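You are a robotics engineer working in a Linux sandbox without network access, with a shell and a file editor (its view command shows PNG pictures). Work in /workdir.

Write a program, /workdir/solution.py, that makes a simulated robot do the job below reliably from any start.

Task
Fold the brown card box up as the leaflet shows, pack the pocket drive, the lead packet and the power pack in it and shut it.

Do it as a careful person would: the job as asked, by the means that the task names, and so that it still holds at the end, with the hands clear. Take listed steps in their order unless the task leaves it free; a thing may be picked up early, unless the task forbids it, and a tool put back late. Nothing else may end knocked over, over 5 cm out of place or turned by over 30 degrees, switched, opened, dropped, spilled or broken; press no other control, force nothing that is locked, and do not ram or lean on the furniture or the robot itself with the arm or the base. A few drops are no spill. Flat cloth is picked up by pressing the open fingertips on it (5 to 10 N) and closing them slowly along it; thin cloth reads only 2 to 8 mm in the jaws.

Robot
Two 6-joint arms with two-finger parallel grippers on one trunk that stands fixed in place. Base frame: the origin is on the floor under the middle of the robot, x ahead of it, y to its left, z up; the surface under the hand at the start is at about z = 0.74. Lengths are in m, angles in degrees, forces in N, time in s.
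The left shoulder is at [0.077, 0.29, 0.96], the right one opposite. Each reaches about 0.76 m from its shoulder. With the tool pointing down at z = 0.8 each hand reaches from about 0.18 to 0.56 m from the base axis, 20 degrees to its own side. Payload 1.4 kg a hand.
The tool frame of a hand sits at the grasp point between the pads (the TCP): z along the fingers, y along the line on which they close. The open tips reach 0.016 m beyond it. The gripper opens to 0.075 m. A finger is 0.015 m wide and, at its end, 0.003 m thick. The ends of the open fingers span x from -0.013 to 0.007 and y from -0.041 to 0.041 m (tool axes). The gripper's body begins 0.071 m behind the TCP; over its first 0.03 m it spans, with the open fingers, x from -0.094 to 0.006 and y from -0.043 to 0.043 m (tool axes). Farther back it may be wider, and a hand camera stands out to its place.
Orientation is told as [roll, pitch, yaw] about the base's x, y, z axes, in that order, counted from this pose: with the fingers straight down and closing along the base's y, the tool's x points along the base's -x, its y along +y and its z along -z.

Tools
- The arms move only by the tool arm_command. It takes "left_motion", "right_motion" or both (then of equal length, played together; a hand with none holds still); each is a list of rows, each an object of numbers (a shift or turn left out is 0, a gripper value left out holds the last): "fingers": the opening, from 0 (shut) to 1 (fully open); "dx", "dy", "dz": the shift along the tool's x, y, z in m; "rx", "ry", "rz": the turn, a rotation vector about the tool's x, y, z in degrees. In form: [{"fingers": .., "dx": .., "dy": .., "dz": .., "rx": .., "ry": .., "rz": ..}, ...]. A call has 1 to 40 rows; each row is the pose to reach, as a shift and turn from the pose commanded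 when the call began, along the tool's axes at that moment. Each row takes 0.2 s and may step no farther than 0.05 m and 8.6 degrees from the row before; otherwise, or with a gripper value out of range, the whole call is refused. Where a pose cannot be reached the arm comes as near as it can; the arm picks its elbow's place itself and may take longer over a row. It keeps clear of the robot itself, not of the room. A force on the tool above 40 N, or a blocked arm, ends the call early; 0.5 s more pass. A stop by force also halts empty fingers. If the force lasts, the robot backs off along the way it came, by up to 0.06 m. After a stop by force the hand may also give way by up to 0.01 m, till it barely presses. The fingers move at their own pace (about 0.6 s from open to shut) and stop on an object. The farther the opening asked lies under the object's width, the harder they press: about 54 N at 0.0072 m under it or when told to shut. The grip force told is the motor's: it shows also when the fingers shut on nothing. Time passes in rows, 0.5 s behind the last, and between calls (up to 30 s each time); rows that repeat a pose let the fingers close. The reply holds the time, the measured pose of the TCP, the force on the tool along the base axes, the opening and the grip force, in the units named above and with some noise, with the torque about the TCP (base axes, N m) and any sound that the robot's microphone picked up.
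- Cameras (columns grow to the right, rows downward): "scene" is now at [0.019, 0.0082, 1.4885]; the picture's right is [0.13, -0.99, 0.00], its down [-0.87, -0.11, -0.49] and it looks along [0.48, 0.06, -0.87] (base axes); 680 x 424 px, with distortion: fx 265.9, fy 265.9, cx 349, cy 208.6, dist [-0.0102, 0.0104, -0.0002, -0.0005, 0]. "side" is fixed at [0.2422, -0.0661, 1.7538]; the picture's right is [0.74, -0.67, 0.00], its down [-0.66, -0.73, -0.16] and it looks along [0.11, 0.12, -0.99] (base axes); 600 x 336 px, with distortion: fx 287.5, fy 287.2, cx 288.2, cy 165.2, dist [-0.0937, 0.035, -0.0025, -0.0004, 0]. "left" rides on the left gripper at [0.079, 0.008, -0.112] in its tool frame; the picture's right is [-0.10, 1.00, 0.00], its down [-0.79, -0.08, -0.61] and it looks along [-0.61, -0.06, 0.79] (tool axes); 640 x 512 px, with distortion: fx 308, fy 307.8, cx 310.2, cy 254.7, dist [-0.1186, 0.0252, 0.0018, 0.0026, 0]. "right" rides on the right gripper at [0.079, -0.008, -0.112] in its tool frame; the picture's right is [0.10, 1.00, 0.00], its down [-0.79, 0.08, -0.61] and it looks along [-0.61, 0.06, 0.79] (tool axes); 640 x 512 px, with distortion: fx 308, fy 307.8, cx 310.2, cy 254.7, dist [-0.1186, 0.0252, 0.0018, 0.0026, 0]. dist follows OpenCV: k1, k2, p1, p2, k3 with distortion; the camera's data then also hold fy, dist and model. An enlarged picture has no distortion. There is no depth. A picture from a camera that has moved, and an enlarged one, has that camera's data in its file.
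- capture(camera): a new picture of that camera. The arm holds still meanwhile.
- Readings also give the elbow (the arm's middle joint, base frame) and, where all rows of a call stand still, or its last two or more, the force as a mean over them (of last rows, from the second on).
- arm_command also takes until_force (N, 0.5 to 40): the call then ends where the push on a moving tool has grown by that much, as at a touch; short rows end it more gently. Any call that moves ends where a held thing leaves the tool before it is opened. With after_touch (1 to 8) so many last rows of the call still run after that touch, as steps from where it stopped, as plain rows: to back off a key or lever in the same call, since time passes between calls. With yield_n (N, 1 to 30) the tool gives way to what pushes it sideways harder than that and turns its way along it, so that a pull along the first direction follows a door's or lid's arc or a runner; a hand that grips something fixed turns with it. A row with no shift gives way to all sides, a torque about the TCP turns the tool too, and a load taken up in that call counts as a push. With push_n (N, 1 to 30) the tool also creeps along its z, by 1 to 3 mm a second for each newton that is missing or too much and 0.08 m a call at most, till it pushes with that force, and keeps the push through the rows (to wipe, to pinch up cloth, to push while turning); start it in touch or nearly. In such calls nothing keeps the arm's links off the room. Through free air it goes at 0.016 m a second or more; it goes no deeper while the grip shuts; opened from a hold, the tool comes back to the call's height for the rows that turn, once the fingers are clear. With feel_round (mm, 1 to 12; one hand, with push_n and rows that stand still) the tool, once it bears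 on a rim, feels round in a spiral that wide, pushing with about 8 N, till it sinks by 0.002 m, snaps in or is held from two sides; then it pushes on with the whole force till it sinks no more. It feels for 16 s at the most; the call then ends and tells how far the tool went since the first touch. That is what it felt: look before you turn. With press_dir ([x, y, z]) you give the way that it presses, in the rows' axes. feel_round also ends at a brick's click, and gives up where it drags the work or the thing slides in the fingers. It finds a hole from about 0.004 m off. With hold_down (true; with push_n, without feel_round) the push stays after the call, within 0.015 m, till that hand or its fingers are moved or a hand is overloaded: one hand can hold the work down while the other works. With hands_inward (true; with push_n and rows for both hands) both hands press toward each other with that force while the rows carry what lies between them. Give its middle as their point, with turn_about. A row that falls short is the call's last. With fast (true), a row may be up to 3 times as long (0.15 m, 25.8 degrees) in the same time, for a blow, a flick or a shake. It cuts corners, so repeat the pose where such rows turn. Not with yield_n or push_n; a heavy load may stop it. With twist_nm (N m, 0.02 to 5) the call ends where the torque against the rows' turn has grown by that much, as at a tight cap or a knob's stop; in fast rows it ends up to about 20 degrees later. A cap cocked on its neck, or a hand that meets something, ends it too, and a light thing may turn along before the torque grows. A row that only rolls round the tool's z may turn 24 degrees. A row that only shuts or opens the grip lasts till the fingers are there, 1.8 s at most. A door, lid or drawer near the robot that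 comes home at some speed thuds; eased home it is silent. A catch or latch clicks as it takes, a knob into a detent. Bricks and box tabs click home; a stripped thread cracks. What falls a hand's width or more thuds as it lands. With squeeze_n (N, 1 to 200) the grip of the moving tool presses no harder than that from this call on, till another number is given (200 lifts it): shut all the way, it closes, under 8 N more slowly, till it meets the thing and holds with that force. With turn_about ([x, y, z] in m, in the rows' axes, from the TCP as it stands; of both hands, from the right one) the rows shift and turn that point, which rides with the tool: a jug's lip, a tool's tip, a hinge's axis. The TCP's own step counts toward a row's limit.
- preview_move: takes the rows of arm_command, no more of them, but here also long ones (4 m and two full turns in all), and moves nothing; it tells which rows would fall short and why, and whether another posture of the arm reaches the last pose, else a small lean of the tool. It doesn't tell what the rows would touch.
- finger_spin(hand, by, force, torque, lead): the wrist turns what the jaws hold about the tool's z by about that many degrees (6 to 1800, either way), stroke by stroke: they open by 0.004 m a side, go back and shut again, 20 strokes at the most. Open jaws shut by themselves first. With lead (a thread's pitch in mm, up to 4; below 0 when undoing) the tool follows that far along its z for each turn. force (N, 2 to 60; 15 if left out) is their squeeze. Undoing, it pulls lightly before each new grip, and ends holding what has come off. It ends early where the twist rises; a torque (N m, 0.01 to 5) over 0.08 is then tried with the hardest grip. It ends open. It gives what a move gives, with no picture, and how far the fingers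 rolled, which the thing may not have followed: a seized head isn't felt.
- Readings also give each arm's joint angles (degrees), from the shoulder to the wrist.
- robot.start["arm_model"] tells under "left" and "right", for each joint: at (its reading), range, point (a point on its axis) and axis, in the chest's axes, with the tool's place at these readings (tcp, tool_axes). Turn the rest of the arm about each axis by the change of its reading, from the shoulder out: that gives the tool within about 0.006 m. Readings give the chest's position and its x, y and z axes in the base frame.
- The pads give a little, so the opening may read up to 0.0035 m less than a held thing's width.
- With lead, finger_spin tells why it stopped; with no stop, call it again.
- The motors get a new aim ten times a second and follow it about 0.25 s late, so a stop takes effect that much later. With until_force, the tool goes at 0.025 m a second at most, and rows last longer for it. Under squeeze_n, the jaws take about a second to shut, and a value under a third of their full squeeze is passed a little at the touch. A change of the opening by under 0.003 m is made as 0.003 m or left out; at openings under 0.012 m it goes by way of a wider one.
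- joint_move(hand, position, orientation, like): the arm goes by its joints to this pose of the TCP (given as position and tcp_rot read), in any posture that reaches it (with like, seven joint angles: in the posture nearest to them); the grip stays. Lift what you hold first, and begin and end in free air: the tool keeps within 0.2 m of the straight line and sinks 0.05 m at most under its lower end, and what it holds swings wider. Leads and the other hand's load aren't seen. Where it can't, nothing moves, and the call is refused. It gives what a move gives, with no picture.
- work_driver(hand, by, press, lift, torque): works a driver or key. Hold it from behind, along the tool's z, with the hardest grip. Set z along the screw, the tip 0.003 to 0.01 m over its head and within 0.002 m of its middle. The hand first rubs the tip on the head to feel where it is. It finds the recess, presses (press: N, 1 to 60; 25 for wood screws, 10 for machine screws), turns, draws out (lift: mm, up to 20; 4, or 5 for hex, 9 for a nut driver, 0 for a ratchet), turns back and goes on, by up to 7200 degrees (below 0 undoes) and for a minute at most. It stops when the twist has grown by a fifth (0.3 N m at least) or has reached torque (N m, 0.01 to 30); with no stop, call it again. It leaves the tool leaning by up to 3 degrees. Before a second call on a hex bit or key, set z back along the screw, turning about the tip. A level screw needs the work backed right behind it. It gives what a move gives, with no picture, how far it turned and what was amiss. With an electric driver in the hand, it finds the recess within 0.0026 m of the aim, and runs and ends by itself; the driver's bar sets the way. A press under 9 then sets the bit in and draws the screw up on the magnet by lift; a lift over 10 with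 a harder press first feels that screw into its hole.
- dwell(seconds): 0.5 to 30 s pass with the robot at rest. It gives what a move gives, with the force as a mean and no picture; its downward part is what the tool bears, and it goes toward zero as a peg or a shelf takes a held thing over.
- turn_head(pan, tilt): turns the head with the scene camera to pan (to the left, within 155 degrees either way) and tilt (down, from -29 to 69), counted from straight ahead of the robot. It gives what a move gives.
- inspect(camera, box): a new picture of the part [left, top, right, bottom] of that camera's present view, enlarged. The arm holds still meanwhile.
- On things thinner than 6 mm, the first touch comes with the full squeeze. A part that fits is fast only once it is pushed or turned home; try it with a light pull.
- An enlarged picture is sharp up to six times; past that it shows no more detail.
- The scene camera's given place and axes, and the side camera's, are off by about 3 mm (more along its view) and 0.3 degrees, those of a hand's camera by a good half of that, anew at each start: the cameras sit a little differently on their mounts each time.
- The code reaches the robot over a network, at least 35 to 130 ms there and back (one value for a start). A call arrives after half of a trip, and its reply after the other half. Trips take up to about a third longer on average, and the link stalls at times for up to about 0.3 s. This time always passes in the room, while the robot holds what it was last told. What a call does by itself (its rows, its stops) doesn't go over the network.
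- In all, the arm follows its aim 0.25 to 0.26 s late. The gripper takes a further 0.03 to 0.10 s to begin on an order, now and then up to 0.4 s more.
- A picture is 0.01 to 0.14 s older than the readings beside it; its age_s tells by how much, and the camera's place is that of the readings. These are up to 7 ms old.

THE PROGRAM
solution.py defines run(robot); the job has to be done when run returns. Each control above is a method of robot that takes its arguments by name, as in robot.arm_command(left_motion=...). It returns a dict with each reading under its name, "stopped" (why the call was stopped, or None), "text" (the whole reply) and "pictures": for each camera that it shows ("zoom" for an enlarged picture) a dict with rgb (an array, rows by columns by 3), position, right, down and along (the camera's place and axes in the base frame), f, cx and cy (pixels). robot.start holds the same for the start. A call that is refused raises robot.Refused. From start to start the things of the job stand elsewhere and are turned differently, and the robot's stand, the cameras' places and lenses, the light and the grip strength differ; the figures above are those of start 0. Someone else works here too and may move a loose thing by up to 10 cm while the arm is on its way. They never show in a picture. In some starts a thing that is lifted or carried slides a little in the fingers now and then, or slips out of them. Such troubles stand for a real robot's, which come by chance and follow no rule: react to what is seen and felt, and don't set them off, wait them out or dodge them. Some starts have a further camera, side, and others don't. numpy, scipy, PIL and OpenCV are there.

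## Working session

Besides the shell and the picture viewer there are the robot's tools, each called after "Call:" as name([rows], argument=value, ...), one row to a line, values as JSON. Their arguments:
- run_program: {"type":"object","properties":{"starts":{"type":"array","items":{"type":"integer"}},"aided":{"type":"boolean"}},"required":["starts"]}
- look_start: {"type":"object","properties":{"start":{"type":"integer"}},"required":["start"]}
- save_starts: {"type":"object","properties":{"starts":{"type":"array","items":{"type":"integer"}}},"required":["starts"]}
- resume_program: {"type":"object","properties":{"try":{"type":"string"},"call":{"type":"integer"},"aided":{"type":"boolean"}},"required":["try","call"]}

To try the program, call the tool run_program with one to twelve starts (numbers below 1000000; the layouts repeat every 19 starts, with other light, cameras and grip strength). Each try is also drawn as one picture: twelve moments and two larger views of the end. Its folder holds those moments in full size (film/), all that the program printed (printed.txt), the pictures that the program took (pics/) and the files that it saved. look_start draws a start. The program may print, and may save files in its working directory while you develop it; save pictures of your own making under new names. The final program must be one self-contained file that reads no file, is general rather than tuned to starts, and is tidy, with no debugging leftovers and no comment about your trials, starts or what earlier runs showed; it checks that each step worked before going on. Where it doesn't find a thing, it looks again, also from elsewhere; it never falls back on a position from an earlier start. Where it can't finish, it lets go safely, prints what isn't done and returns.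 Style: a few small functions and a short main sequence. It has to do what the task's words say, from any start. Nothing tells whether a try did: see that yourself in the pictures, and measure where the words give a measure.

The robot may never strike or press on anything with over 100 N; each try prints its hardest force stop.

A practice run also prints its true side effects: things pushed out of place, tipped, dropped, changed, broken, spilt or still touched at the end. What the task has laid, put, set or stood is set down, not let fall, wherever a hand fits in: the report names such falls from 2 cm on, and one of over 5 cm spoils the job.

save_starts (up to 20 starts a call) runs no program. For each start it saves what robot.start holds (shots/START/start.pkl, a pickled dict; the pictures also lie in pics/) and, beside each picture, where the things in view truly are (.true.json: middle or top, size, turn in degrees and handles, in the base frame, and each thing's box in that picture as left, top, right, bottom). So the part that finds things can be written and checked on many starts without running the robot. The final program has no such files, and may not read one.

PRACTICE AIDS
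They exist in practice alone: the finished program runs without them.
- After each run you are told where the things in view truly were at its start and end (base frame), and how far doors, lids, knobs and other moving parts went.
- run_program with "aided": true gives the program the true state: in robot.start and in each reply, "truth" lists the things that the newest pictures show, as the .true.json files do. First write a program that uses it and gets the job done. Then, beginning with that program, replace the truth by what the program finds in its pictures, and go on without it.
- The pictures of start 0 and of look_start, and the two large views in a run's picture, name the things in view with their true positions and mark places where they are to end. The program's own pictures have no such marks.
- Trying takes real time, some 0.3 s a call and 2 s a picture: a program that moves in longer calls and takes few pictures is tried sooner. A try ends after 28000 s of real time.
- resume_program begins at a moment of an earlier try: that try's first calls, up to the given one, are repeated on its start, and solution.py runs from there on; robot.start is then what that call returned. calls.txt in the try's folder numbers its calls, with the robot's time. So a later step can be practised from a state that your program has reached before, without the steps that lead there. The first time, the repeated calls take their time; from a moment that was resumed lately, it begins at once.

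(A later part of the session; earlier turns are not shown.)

```bash
cd /workdir && wc -l dev/src/*.py && cat solution.py
```

```text
  168 dev/src/10_geometry.py
  133 dev/src/20_arm.py
  234 dev/src/30_rig.py
  370 dev/src/40_vision.py
  562 dev/src/50_skills.py
  281 dev/src/60_main.py
 1748 total
import os; os.environ['OMP_NUM_THREADS']='1'
import sys; sys.path.insert(0,'/workdir/dev')
from aid import *
import aid
def run(robot):
    rig=begin(robot,keep=True)
    print('RESULT',attempt(rig,do_job)); save(rig)
```

```bash
cd /workdir && cat dev/src/10_geometry.py dev/src/20_arm.py
```

```text
"""Fold the flat card box, pack three things in it and shut it.

Lengths are in m and angles in degrees unless noted; a pose is a 4 x 4 matrix. The box frame
has its origin under the middle of the box's floor: x toward the lid, y to the left, z up.
"""
import itertools
import re

import cv2
import numpy as np
from scipy.spatial import ConvexHull
from scipy.spatial.transform import Rotation

TABLE = 0.74
CARD = 0.0026
HANDS = ('left', 'right')
SIGN = {'left': 1, 'right': -1}
OTHER = {'left': 'right', 'right': 'left'}
X, Y, Z = np.eye(3)
DOWN = np.diag([-1.0, 1.0, -1.0])
TIP = np.array([0.001, 0.0, 0.016])
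MAX_OPENING = 0.075


class Setback(Exception):
    """A step could not be planned or did not work."""


# ---------------------------------------------------------------- geometry

def unit(v):
    return np.asarray(v, float) / np.linalg.norm(v, axis=-1, keepdims=True)


def turn(axis, degrees):
    """Rotation matrices about an axis."""
    return Rotation.from_rotvec(np.multiply.outer(degrees, unit(axis)), degrees=True).as_matrix()


def pose(rotation=np.eye(3), place=(0, 0, 0), point=(0, 0, 0)):
    """Poses with that rotation whose own `point` lies at `place`."""
    origin = np.asarray(place, float) - (rotation @ np.asarray(point, float)[..., None])[..., 0]
    result = np.zeros(origin.shape[:-1] + (4, 4))
    result[..., :3, :3], result[..., :3, 3], result[..., 3, 3] = rotation, origin, 1
    return result


def flat_pose(x, y, yaw, z=TABLE):
    return pose(turn(Z, yaw), (x, y, z))


def yaw_of(frame):
    return np.degrees(np.arctan2(frame[1, 0], frame[0, 0]))


def carry(frame, points):
    """Points of a frame, seen from outside it."""
    points = np.asarray(points, float)
    if points.ndim == 1:
        return frame[..., :3, :3] @ points + frame[..., :3, 3]
    return points @ np.swapaxes(frame[..., :3, :3], -1, -2) + frame[..., None, :3, 3]


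def shifted(frame, shift):
    return pose(place=shift) @ frame


def twist(six):
    """The pose given by a shift and a rotation vector in radians."""
    return pose(cv2.Rodrigues(np.array(six[3:], float))[0], six[:3])


def mismatch(a, b):
    """Shift and rotation vector (radians) from pose b to pose a."""
    return np.r_[a[:3, 3] - b[:3, 3], Rotation.from_matrix(a[:3, :3] @ b[:3, :3].T).as_rotvec()]


inv = np.linalg.inv


# ---------------------------------------------------------------- the card blank

def blank_panels():
    """Each panel's parent, a point and the axis of its crease, and its outline when flat."""
    def mirrored(outline):
        return [(x, -y) for x, y in outline[::-1]]

    def whole(half):
        return half + mirrored(half)

    panels = {
        'floor': (None, (0, 0), X, whole([(-74, 96.7), (74, 96.7)])),
        'front wall': ('floor', (-74, 0), Y, whole([(-117, 98.2), (-74, 98.2)])),
        'wall top': ('front wall', (-116.5, 0), Y, whole([(-124, 93.6), (-117, 93.8)])),
        'inner wall': ('wall top', (-123.8, 0), Y, whole(
            [(-164.5, 36), (-167.5, 38), (-167.5, 69), (-164.5, 71), (-164.5, 91), (-124, 93.6)])),
        'back wall': ('floor', (74, 0), -Y, whole([(74, 96.6), (117.2, 96.6)])),
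        'lid': ('back wall', (116.5, 0), -Y, whole([(117.2, 93), (254.6, 93)])),
        'flap': ('lid', (253.7, 0), -Y, whole([(254, 86.4), (289.4, 75.6)]))}
    outlines = {
        'side': [(-70.6, 96.7), (-71.4, 99.8), (-71.4, 139.4), (71.4, 139.4), (71.4, 99.8), (70.6, 96.7)],
        'front ear': [(-70.6, 99.8), (-126.2, 99.8), (-126.2, 127.8), (-106, 137.8), (-70.6, 137.8)],
        'back ear': [(70.6, 99.8), (70.6, 137.8), (101.6, 137.8), (121.4, 127.5), (121.4, 99.8)],
        'wing': [(123.5, 92), (125.5, 100), (131.5, 108), (143, 116.5), (161.5, 126.6), (234.7, 126.6),
                 (247.5, 92)]}
    for hand, s in SIGN.items():
        for part, parent, point, axis in (('side', 'floor', (0, 96.7 * s), X * s),
                                          ('front ear', f'{hand} side', (-70.6, 0), Y),
                                          ('back ear', f'{hand} side', (70.6, 0), -Y),
                                          ('wing', 'lid', (0, 92 * s), X * s)):
            outline = outlines[part] if s > 0 else mirrored(outlines[part])
            panels[f'{hand} {part}'] = parent, point, axis, outline
    return {name: (parent, np.r_[np.array(point) / 1000, CARD / 2], axis, np.array(outline) / 1000)
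            for name, (parent, point, axis, outline) in panels.items()}


PANELS = blank_panels()
CREASES = list(PANELS)[1:]


def flat_box(place):
    """The state of a box holds its floor's pose and each crease's angle."""
    return {'floor': place, **dict.fromkeys(CREASES, 0.0)}


def hinge(crease, angle):
    _, point, axis, _ = PANELS[crease]
    return pose(cv2.Rodrigues(axis * np.radians(angle))[0], point, point)


def panel_frames(box):
    """For each panel, the pose that takes its flat outline to where it is."""
    frames = {'floor': box['floor']}
    for name in CREASES:
        frames[name] = frames[PANELS[name][0]] @ hinge(name, box[name])
    return frames


def panel_block(name, frame):
    """The block around a panel: its pose and half size."""
    low, high = PANELS[name][3].min(0), PANELS[name][3].max(0)
    return frame @ pose(place=np.r_[(low + high) / 2, CARD / 2]), np.r_[(high - low) / 2, CARD / 2]


def panel_blocks(box):
    return {name: panel_block(name, frame) for name, frame in panel_frames(box).items()}


def between(low, high):
    """The block between two corners."""
    return pose(place=np.add(low, high) / 2), np.subtract(high, low) / 2


def block_corners(blocks):
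    signs = np.array(list(itertools.product((1, -1), repeat=3)))
    return np.array([carry(frame, signs * half) for frame, half in blocks])


def card_corners(box):
    return block_corners(panel_blocks(box).values())


def block_distance(points, block):
    frame, half = block
    beyond = np.abs((points - frame[:3, 3]) @ frame[:3, :3]) - half
    return np.linalg.norm(np.maximum(beyond, 0), axis=-1) + np.minimum(beyond.max(-1), 0)


# ---------------------------------------------------------------- the arms

JOINTS = [0, 1, 3, 4, 5, 6]
STIFFNESS = np.array([280.0, 420.0, 330.0, 14.0, 13.0, 10.0])  # N m per radian


def hand_balls(opening):
    """Balls (x, y, z, radius) that cover the hand, in the tool frame; the fingers come first."""
    finger = []
    for z, back, thick in ((13, -6, 3), (7, -12, 4), (0, -18, 6), (-7, -24, 8), (-15, -31, 11),
                           (-25, -44, 16), (-37, -64, 23), (-50, -94, 25)):
        radius = max(thick / 2, 2.5)
        for x in np.linspace(back + radius, 6 - radius, int((6 - back) / (2 * radius)) + 1):
            finger += [(x, s * (opening * 500 + thick / 2), z, radius) for s in (1, -1)]
    rail = [(x, y, -68, 15) for x in (-81, -56, -31, -7) for y in (-32, -11, 11, 32)]
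    motor = [(-44, 0, z, 31) for z in (-105, -135, -165)] + [(-80, 0, -92, 18)]
    camera = [(x, 0, -120, 11) for x in (0, 20, 40, 60)] + [(85, 0, -118, 21)]
    return np.array(finger + rail + motor + camera) / 1000


FINGER_BALLS = len(hand_balls(0)) - 25


class Arm:
    """One arm's kinematics (radians), with a fitted model of how the tool lies off its readings."""
    # Expected sizes of the joint offsets, the camera's mount error, the stand's error and the sag.
    SPREAD = np.r_[0.02, 0.02, 0.02, 0.06, 0.02, 0.03, [0.0015] * 3, [0.003] * 3, [0.012] * 3, [0.012] * 3,
                   0.003, 0.003, 0.008, 0.015]

    def __init__(self, model, chest, mount):
        self.mount = mount
        self.given = np.radians(model['at'])[JOINTS]
        self.limits = np.radians(model['range'])[JOINTS]
        self.points = np.array(model['point'])[JOINTS] + chest
        self.axes = unit(np.array(model['axis'])[JOINTS])
        self.tool = pose(Rotation.from_matrix(np.array(model['tool_axes']).T).as_matrix(), model['tcp'] + chest)
        self.errors = np.zeros(len(self.SPREAD))
        self.straight, self.pivots, axes = self.forward(np.zeros(6))
        self.mirror = np.sign(axes[0][2])

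    def forward(self, joints):
        """The tool's pose as read, and each joint's point and axis."""
        rotation, shift, points, axes = np.eye(3), np.zeros(3), np.empty((6, 3)), np.empty((6, 3))
        for i in range(6):
            points[i], axes[i] = rotation @ self.points[i] + shift, rotation @ self.axes[i]
            rotation = rotation @ cv2.Rodrigues(self.axes[i] * (joints[i] - self.given[i]))[0]
            shift = points[i] - rotation @ self.points[i]
        return pose(rotation, shift) @ self.tool, points, axes

    def true_pose(self, joints, errors=None):
        errors = self.errors if errors is None else errors
        tool, points, axes = self.forward(joints)
        middles = np.array([(points[1] + points[2]) / 2, (points[2] + points[3]) / 2, points[4],
                            carry(tool, (-0.044, 0, -0.09))])
        weights = np.array([14.0, 10.0, 9.0, 9.0])
        bent = joints + errors[:6]
        for j in range(1, 5):
            lever = weights[j - 1:] @ (middles[j - 1:] - points[j])
            bent[j] += errors[17 + j] * (lever[0] * axes[j][1] - lever[1] * axes[j][0])
        stand = pose(place=points[0]) @ twist(errors[12:18]) @ pose(place=-points[0])
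        return stand @ self.forward(bent)[0]

    def camera(self, joints, errors=None):
        errors = self.errors if errors is None else errors
        return self.true_pose(joints, errors) @ self.mount @ twist(errors[6:12])

    def calibrate(self, samples):
        """Fit the errors to pairs of joint readings and camera poses; return each pair's misfit."""
        weight, ahead = np.array([1, 1, 1, 0.2, 0.2, 0.2]) / 0.0006, pose(place=0.2 * Z)

        def residual(errors):
            return np.r_[np.ravel([mismatch(self.camera(joints, errors) @ ahead, camera @ ahead) * weight
                                   for joints, camera in samples]), errors / self.SPREAD]

        for _ in range(3):
            now = residual(self.errors)
            slope = np.array([residual(self.errors + step) - now for step in np.eye(len(self.errors)) * 1e-5])
            self.errors = self.errors - np.linalg.lstsq(slope.T / 1e-5, now, rcond=None)[0]
        return np.linalg.norm(residual(self.errors)[:6 * len(samples)].reshape(-1, 6), axis=1) * 0.0006

    def inverse(self, tools):
        """Joints for any number of read poses, their degrees of slack, and balls over the links."""
        base, shoulder, elbow, wrist, pan, roll = self.pivots
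        cross = np.array([roll[0], pan[1], pan[2]])
        motion = tools @ inv(self.straight)
        centre = carry(motion, cross)
        swing = np.arctan2(centre[..., 1] - base[1], centre[..., 0] - base[0])
        out = np.stack([np.cos(swing), np.sin(swing), 0 * swing], -1)
        local = np.stack([out, np.cross(Z, out), 0 * out + Z], -2) @ motion[..., :3, :3]
        pitch = np.arctan2(self.mirror * local[..., 0, 1], self.mirror * local[..., 2, 1])
        ahead = np.sin(pitch)[..., None] * out + np.cos(pitch)[..., None] * Z
        across = np.cos(pitch)[..., None] * out - np.sin(pitch)[..., None] * Z
        at_wrist = centre - ahead * (cross - wrist)[2] - across * (cross - wrist)[0]
        at_shoulder = base + out * (shoulder - base)[0] + Z * (shoulder - base)[2]
        span = at_wrist - at_shoulder
        upper, fore = np.hypot(*(elbow - shoulder)[::2]), np.hypot(*(wrist - elbow)[::2])
        cosine = ((span ** 2).sum(-1) - upper ** 2 - fore ** 2) / (2 * upper * fore)
        bend = np.arccos(np.clip(cosine, -1, 1))
        lift = np.arctan2((span * out).sum(-1), span[..., 2]) - np.arctan2(fore * np.sin(bend),
                                                                         upper + fore * np.cos(bend))
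        first = lift - np.arctan2(*(elbow - shoulder)[::2])
        both = lift + bend - np.arctan2(*(wrist - elbow)[::2])
        joints = np.stack([self.mirror * swing, first, both - first, (pitch - both + np.pi) % (2 * np.pi) - np.pi,
                           np.arccos(np.clip(local[..., 1, 1], -1, 1)),
                           np.arctan2(self.mirror * local[..., 1, 0], -self.mirror * local[..., 1, 2])], -1)
        slack = np.minimum(joints - self.limits[:, 0], self.limits[:, 1] - joints).min(-1)
        at_elbow = at_shoulder + upper * (np.sin(lift)[..., None] * out + np.cos(lift)[..., None] * Z)
        links = [centre - across * 0.04, at_wrist] + [at_wrist + (at_elbow - at_wrist) * s for s in (0.2, 0.45, 0.7, 1)]
        links = np.stack(links, -2)
        return joints, np.degrees(np.minimum(slack, bend / 2 - 0.1)), np.concatenate([links, 0 * links[..., :1] + 0.046], -1)

    def joints_for(self, tool, force=None, point=TIP):
        """The joints to command so that the tool truly has that pose and pushes with that force."""
        guess = tool
        for _ in range(4):
            joints = self.inverse(guess)[0]
            guess = guess @ inv(self.true_pose(joints)) @ tool
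        if force is not None:
            joints = joints + self.levers(joints, point) @ force / STIFFNESS
        return np.clip(joints, self.limits[:, 0] + 0.01, self.limits[:, 1] - 0.01)

    def levers(self, joints, point):
        tool, points, axes = self.forward(joints)
        return np.cross(axes, carry(tool, point) - points)

    def balls(self, tools, opening):
        """Slack of the joints and balls over hand and forearm, for any number of true poses."""
        _, slack, links = self.inverse(tools)
        hand = hand_balls(opening)
        centres = carry(tools, hand[:, :3])
        return slack, np.concatenate([np.concatenate([centres, 0 * centres[..., :1] + hand[:, 3:]], -1), links], -2)
```

```bash
cd /workdir && cat dev/src/30_rig.py
```

```text
def given_camera(picture):
    axes = np.transpose([picture['right'], picture['down'], picture['along']])
    return pose(Rotation.from_matrix(axes).as_matrix(), picture['position'])


class Rig:
    """The robot, moved along lists of joint positions, and what is known of the table."""

    def __init__(self, robot):
        self.robot, self.reading = robot, robot.start
        chest = np.array(robot.start['chest position'])
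        self.lenses = robot.start['pictures']
        self.head = given_camera(self.lenses['scene'])
        self.arms = {hand: Arm(robot.start['arm_model'][hand], chest,
                               inv(self.read_tool(hand)) @ given_camera(self.lenses[hand])) for hand in HANDS}
        self.aim = {hand: self.joints(hand) for hand in HANDS}
        self.opening = {hand: robot.start[f'{hand}_width'] for hand in HANDS}
        self.queue = {hand: [] for hand in HANDS}
        self.box, self.mat, self.things, self.packed, self.clicks, self.effort = None, None, {}, set(), 0, 0
        self.fixtures = {'table': between((-1, -1, 0), (2, 1, TABLE)),
                         'plate': between((-0.2, -0.4, 0.81), (0.17, 0.4, 0.86)),
                         **{hand: between((0, 0.3 * s - 0.06, 0.86), (0.12, 0.3 * s + 0.06, 1)) for hand, s in SIGN.items()}}

    @property
    def place(self):
        return self.box['floor']

    def set_box(self, box):
        """Take on a new state of the box; what is packed goes along with it."""
        change, self.box = box['floor'] @ inv(self.place), box
        self.things = {name: (change @ frame if name in self.packed else frame, half)
                       for name, (frame, half) in self.things.items()}

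    def read_tool(self, hand):
        rotation = Rotation.from_euler('xyz', self.reading[f'{hand}_tcp_rot'], degrees=True).as_matrix()
        return pose(rotation @ DOWN, self.reading[f'{hand}_position'])

    def joints(self, hand):
        return self.arms[hand].inverse(self.read_tool(hand))[0]

    def tool(self, hand):
        return self.arms[hand].true_pose(self.joints(hand))

    def note(self, reply):
        self.clicks += 'click' in reply['text']
        return reply

    def wait(self, seconds):
        self.reading = self.note(self.robot.dwell(seconds=seconds))

    def jump(self, hand, joints):
        """Go through free air to these joints; the robot's own aim is then known exactly."""
        tool = self.arms[hand].forward(joints)[0]
        angles = Rotation.from_matrix(tool[:3, :3] @ DOWN).as_euler('xyz', degrees=True)
        self.reading = self.note(self.robot.joint_move(hand=hand, position=tool[:3, 3].tolist(), orientation=angles.tolist()))
        self.aim[hand] = joints

    def add(self, hand, tools, step=0.01, opening=None, force=None, point=TIP):
        """Queue rows of `step` through true poses, each with an opening and a force at `point`."""
        arm, rows, tools = self.arms[hand], self.queue[hand], np.reshape(tools, (-1, 4, 4))
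        joints, width = rows[-1] if rows else (self.aim[hand], self.opening[hand])
        widths = np.broadcast_to(width if opening is None else opening, len(tools))
        forces = np.broadcast_to(0 * Z if force is None else force, (len(tools), 3))
        for tool, goal_width, push in zip(tools, widths, forces):
            goal, count, excess = arm.joints_for(tool, push, point), 0, 2
            while excess > 1:
                count = max(count + 1, int(np.ceil(count * excess)))
                between = [arm.forward(q)[0] for q in np.linspace(joints, goal, count + 1)]
                moves = np.array([mismatch(a, b) for a, b in zip(between[1:], between)])
                excess = max(np.linalg.norm(moves[:, :3], axis=1).max() / step,
                             np.degrees(np.linalg.norm(moves[:, 3:], axis=1).max()) / min(8.3, step * 600))
            rows += zip(np.linspace(joints, goal, count + 1)[1:], np.linspace(width, goal_width, count + 1)[1:])
            joints, width = goal, goal_width

    def stay(self, hand, count, opening=None):
        joints, width = self.queue[hand][-1] if self.queue[hand] else (self.aim[hand], self.opening[hand])
        self.queue[hand] += [(joints, width if opening is None else opening)] * count

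    def align(self):
        """Let the hand with fewer rows queued wait for the other."""
        for hand in HANDS:
            self.stay(hand, len(self.queue[OTHER[hand]]) - len(self.queue[hand]))

    def play(self, **options):
        """Carry out the queued rows of both hands together; card that slips from the fingers doesn't end them."""
        movers = [hand for hand in HANDS if self.queue[hand]]
        self.align()
        queue, self.queue = self.queue, {hand: [] for hand in HANDS}
        while queue['left']:
            for hand in movers:
                start = inv(self.arms[hand].forward(self.aim[hand])[0])
                rows = options[f'{hand}_motion'] = []
                for self.aim[hand], self.opening[hand] in queue[hand][:40]:
                    move = mismatch(start @ self.arms[hand].forward(self.aim[hand])[0], np.eye(4))
                    values = [*move[:3], *np.degrees(move[3:]), min(self.opening[hand] / MAX_OPENING, 1)]
                    rows.append(dict(zip(('dx', 'dy', 'dz', 'rx', 'ry', 'rz', 'fingers'), map(float, values))))
            self.reading = self.note(self.robot.arm_command(**options))
            stopped, done = self.reading['stopped'], 40
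            if stopped or any(key.startswith(('left hand', 'right hand')) for key in self.reading):
                self.aim.update({hand: self.joints(hand) for hand in movers})
                TRACE('stop', stopped, [self.reading[f'{hand}_contact_force'] for hand in HANDS])
                if 'left the tool' not in str(stopped):
                    raise Setback(f"a hand was stopped: {stopped or 'out of reach'}")
                done = min(int((re.findall(r'row (\d+)', stopped) + [40])[0]), len(rows)) - 1
                for hand in HANDS:
                    joints, width = queue[hand][done]
                    queue[hand][done:done] = [(q, width) for q in np.linspace(self.aim[hand], joints, 4)[1:-1]]
            queue = {hand: queue[hand][done:] for hand in HANDS}

    def bound_for(self, hand):
        """The true poses that a hand's queued rows lead through."""
        return np.array([self.tool(hand)] + [self.arms[hand].true_pose(joints) for joints, _ in self.queue[hand]])


class Rehearsal(Rig):
    """A copy of the rig, with the box elsewhere, that plans an action and stops short of moving."""

    def __init__(self, rig, place):
        vars(self).update(vars(rig), effort=0)
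        self.set_box({**rig.box, 'floor': place})

    def align(self, *_):
        raise StopIteration

    add = align

    def effort_of(self, action, *arguments):
        try:
            action(self, *arguments)
        except StopIteration:
            return self.effort
        except Setback:
            return np.inf


# ---------------------------------------------------------------- planning

def orientations(most=65):
    """A grid of tool rotations that point downward, and for each the direction up to the wrist."""
    leans = [(a, b, 0) for a in range(-70, 71, 10) for b in range(-70, 71, 10) if np.hypot(a, b) <= most]
    tilts = Rotation.from_rotvec(leans, degrees=True).as_matrix()
    grid = (tilts[:, None] @ turn(Z, np.arange(-160.0, 161, 20)) @ DOWN).reshape(-1, 3, 3)
    return grid, -grid[:, :, 2]


def degrees_between(a, b):
    return np.degrees(np.arccos(np.clip(unit(a) @ unit(b), -1, 1)))


MARGIN = np.r_[np.clip(0.002 - (hand_balls(0)[:, 2] - TIP[2]) * 0.16, 0, 0.02), [0.025] * 6]


def obstacles(rig, box):
    change = box['floor'] @ inv(rig.place)
    packed = {name: (change @ rig.things[name][0], rig.things[name][1]) for name in rig.packed}
    return {**rig.fixtures, **rig.things, **packed, **panel_blocks(box)}


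def crowding(balls, blocks, touch=(), others=None):
    """How far the balls reach into their margin round the obstacles: 0 is clear, 1 is touching."""
    centres, radii = balls[..., :3], balls[..., 3]
    worst = np.zeros(radii.shape)
    for name, block in blocks.items():
        depth = 1 - (block_distance(centres, block) - radii) / MARGIN
        if name in touch:
            depth[..., :FINGER_BALLS] = 0
        elif name == 'table' or name in PANELS and abs(block[0][2, 3] - TABLE) < CARD:
            depth[..., :FINGER_BALLS] -= 0.003 / MARGIN[:FINGER_BALLS]
        worst = np.maximum(worst, depth)
    if others is not None:
        near = worst.max(-1) < 1
        squares = (centres[near] ** 2).sum(-1)[..., None] + (others[:, :3] ** 2).sum(-1) - 2 * centres[near] @ others[:, :3].T
        gaps = (np.sqrt(np.abs(squares, dtype=np.float32)) - others[:, 3].astype(np.float32)).min(-1) - radii[near]
        worst[near] = np.maximum(worst[near], 1 - gaps / 0.03)
    return worst.max(-1)


def ranked(rig, hand, paths, taste, opening, states=None, touch=(), others=None):
    """Yield the numbers and costs of clear paths (candidates x steps of poses), the cheapest first."""
    arm, steps = rig.arms[hand], paths.shape[1]
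    numbers = np.flatnonzero(np.isfinite(taste))
    joints, slack, _ = arm.inverse(paths[numbers])
    fit = (slack.min(1) > 4) & (np.abs(np.diff(joints, axis=1)).max((1, 2), initial=0) < 1.5)
    cost = (np.asarray(taste)[numbers] + 3 * np.maximum(14 - slack.min(1), 0)
            + 2 * np.maximum(np.degrees(joints[..., 2]).max(1) - 150, 0))
    order = np.argsort(np.where(fit, cost, np.inf))[:fit.sum()]
    numbers, cost = numbers[order], np.r_[cost[order], [np.inf] * 41]
    scenes, waiting = [obstacles(rig, state) for state in states or [rig.box] * steps], []
    for first in range(0, len(numbers), 40):
        batch = np.arange(first, min(first + 40, len(numbers)))
        crowd = np.zeros(len(batch))
        for k in sorted(range(steps), key=lambda k: k % 3 != 1):
            if len(batch):
                crowd = np.maximum(crowd, crowding(arm.balls(paths[numbers[batch], k], opening)[1], scenes[k], touch, others))
                batch, crowd = batch[crowd < 0.85], crowd[crowd < 0.85]
        waiting = sorted(waiting + list(zip(cost[batch] + 100 * crowd ** 2, numbers[batch])))
        while waiting and waiting[0][0] <= cost[first + 40]:
            yield waiting.pop(0)[::-1]


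def swept(rig, hand, path, opening):
    """A thinned set of balls over all that an arm passes through on a path."""
    balls = rig.arms[hand].balls(np.reshape(path, (-1, 4, 4)), opening)[1].reshape(-1, 4)
    return balls[np.unique(np.round(balls / (0.016, 0.016, 0.016, 0.01)), axis=0, return_index=True)[1]]


def standing(rig, hand):
    return swept(rig, hand, rig.tool(hand), rig.opening[hand])


def travel(rig, hand, goal, opening=None, touch=()):
    """Queue the clearest of a few routes through free air, after the other hand's rows if need be."""
    arm, start, other = rig.arms[hand], rig.bound_for(hand)[-1], OTHER[hand]
    width, ahead = max(rig.opening[hand], opening or 0), rig.bound_for(other)
    ahead = ahead[min(len(rig.queue[hand]), len(ahead) - 1):]
    routes = []
    for wait, rise, drop in itertools.product((0, 1) if len(ahead) > 1 else (1,), (0, 0.06, 0.13), (0, 0.06, 0.13)):
        stops = [shifted(start, Z * rise), shifted(goal, Z * drop), goal]
        joints, slack, _ = arm.inverse(np.array([start] + stops))
        if slack[1:3].min() < min(2, slack[0] - 1e-6) and rise + drop:
            continue
        way = np.concatenate([np.linspace(a, b, n + 2)[1:-1] for a, b, n in zip(joints, joints[1:], (1, 9, 1))])
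        balls = arm.balls(np.array([arm.forward(q)[0] for q in way]), width)[1]
        others = swept(rig, other, ahead[-1] if wait else ahead[::-2], MAX_OPENING)
        crowd = crowding(balls, obstacles(rig, rig.box), touch, others).max()
        routes.append((crowd + rise + drop + 0.1 * wait, len(routes), wait, stops[0 if rise else 1:3 if drop else 2]))
        if crowd < 0.05:
            break
    *_, wait, stops = min(routes)
    if wait:
        rig.align()
    rig.add(hand, stops, 0.045, opening)
```

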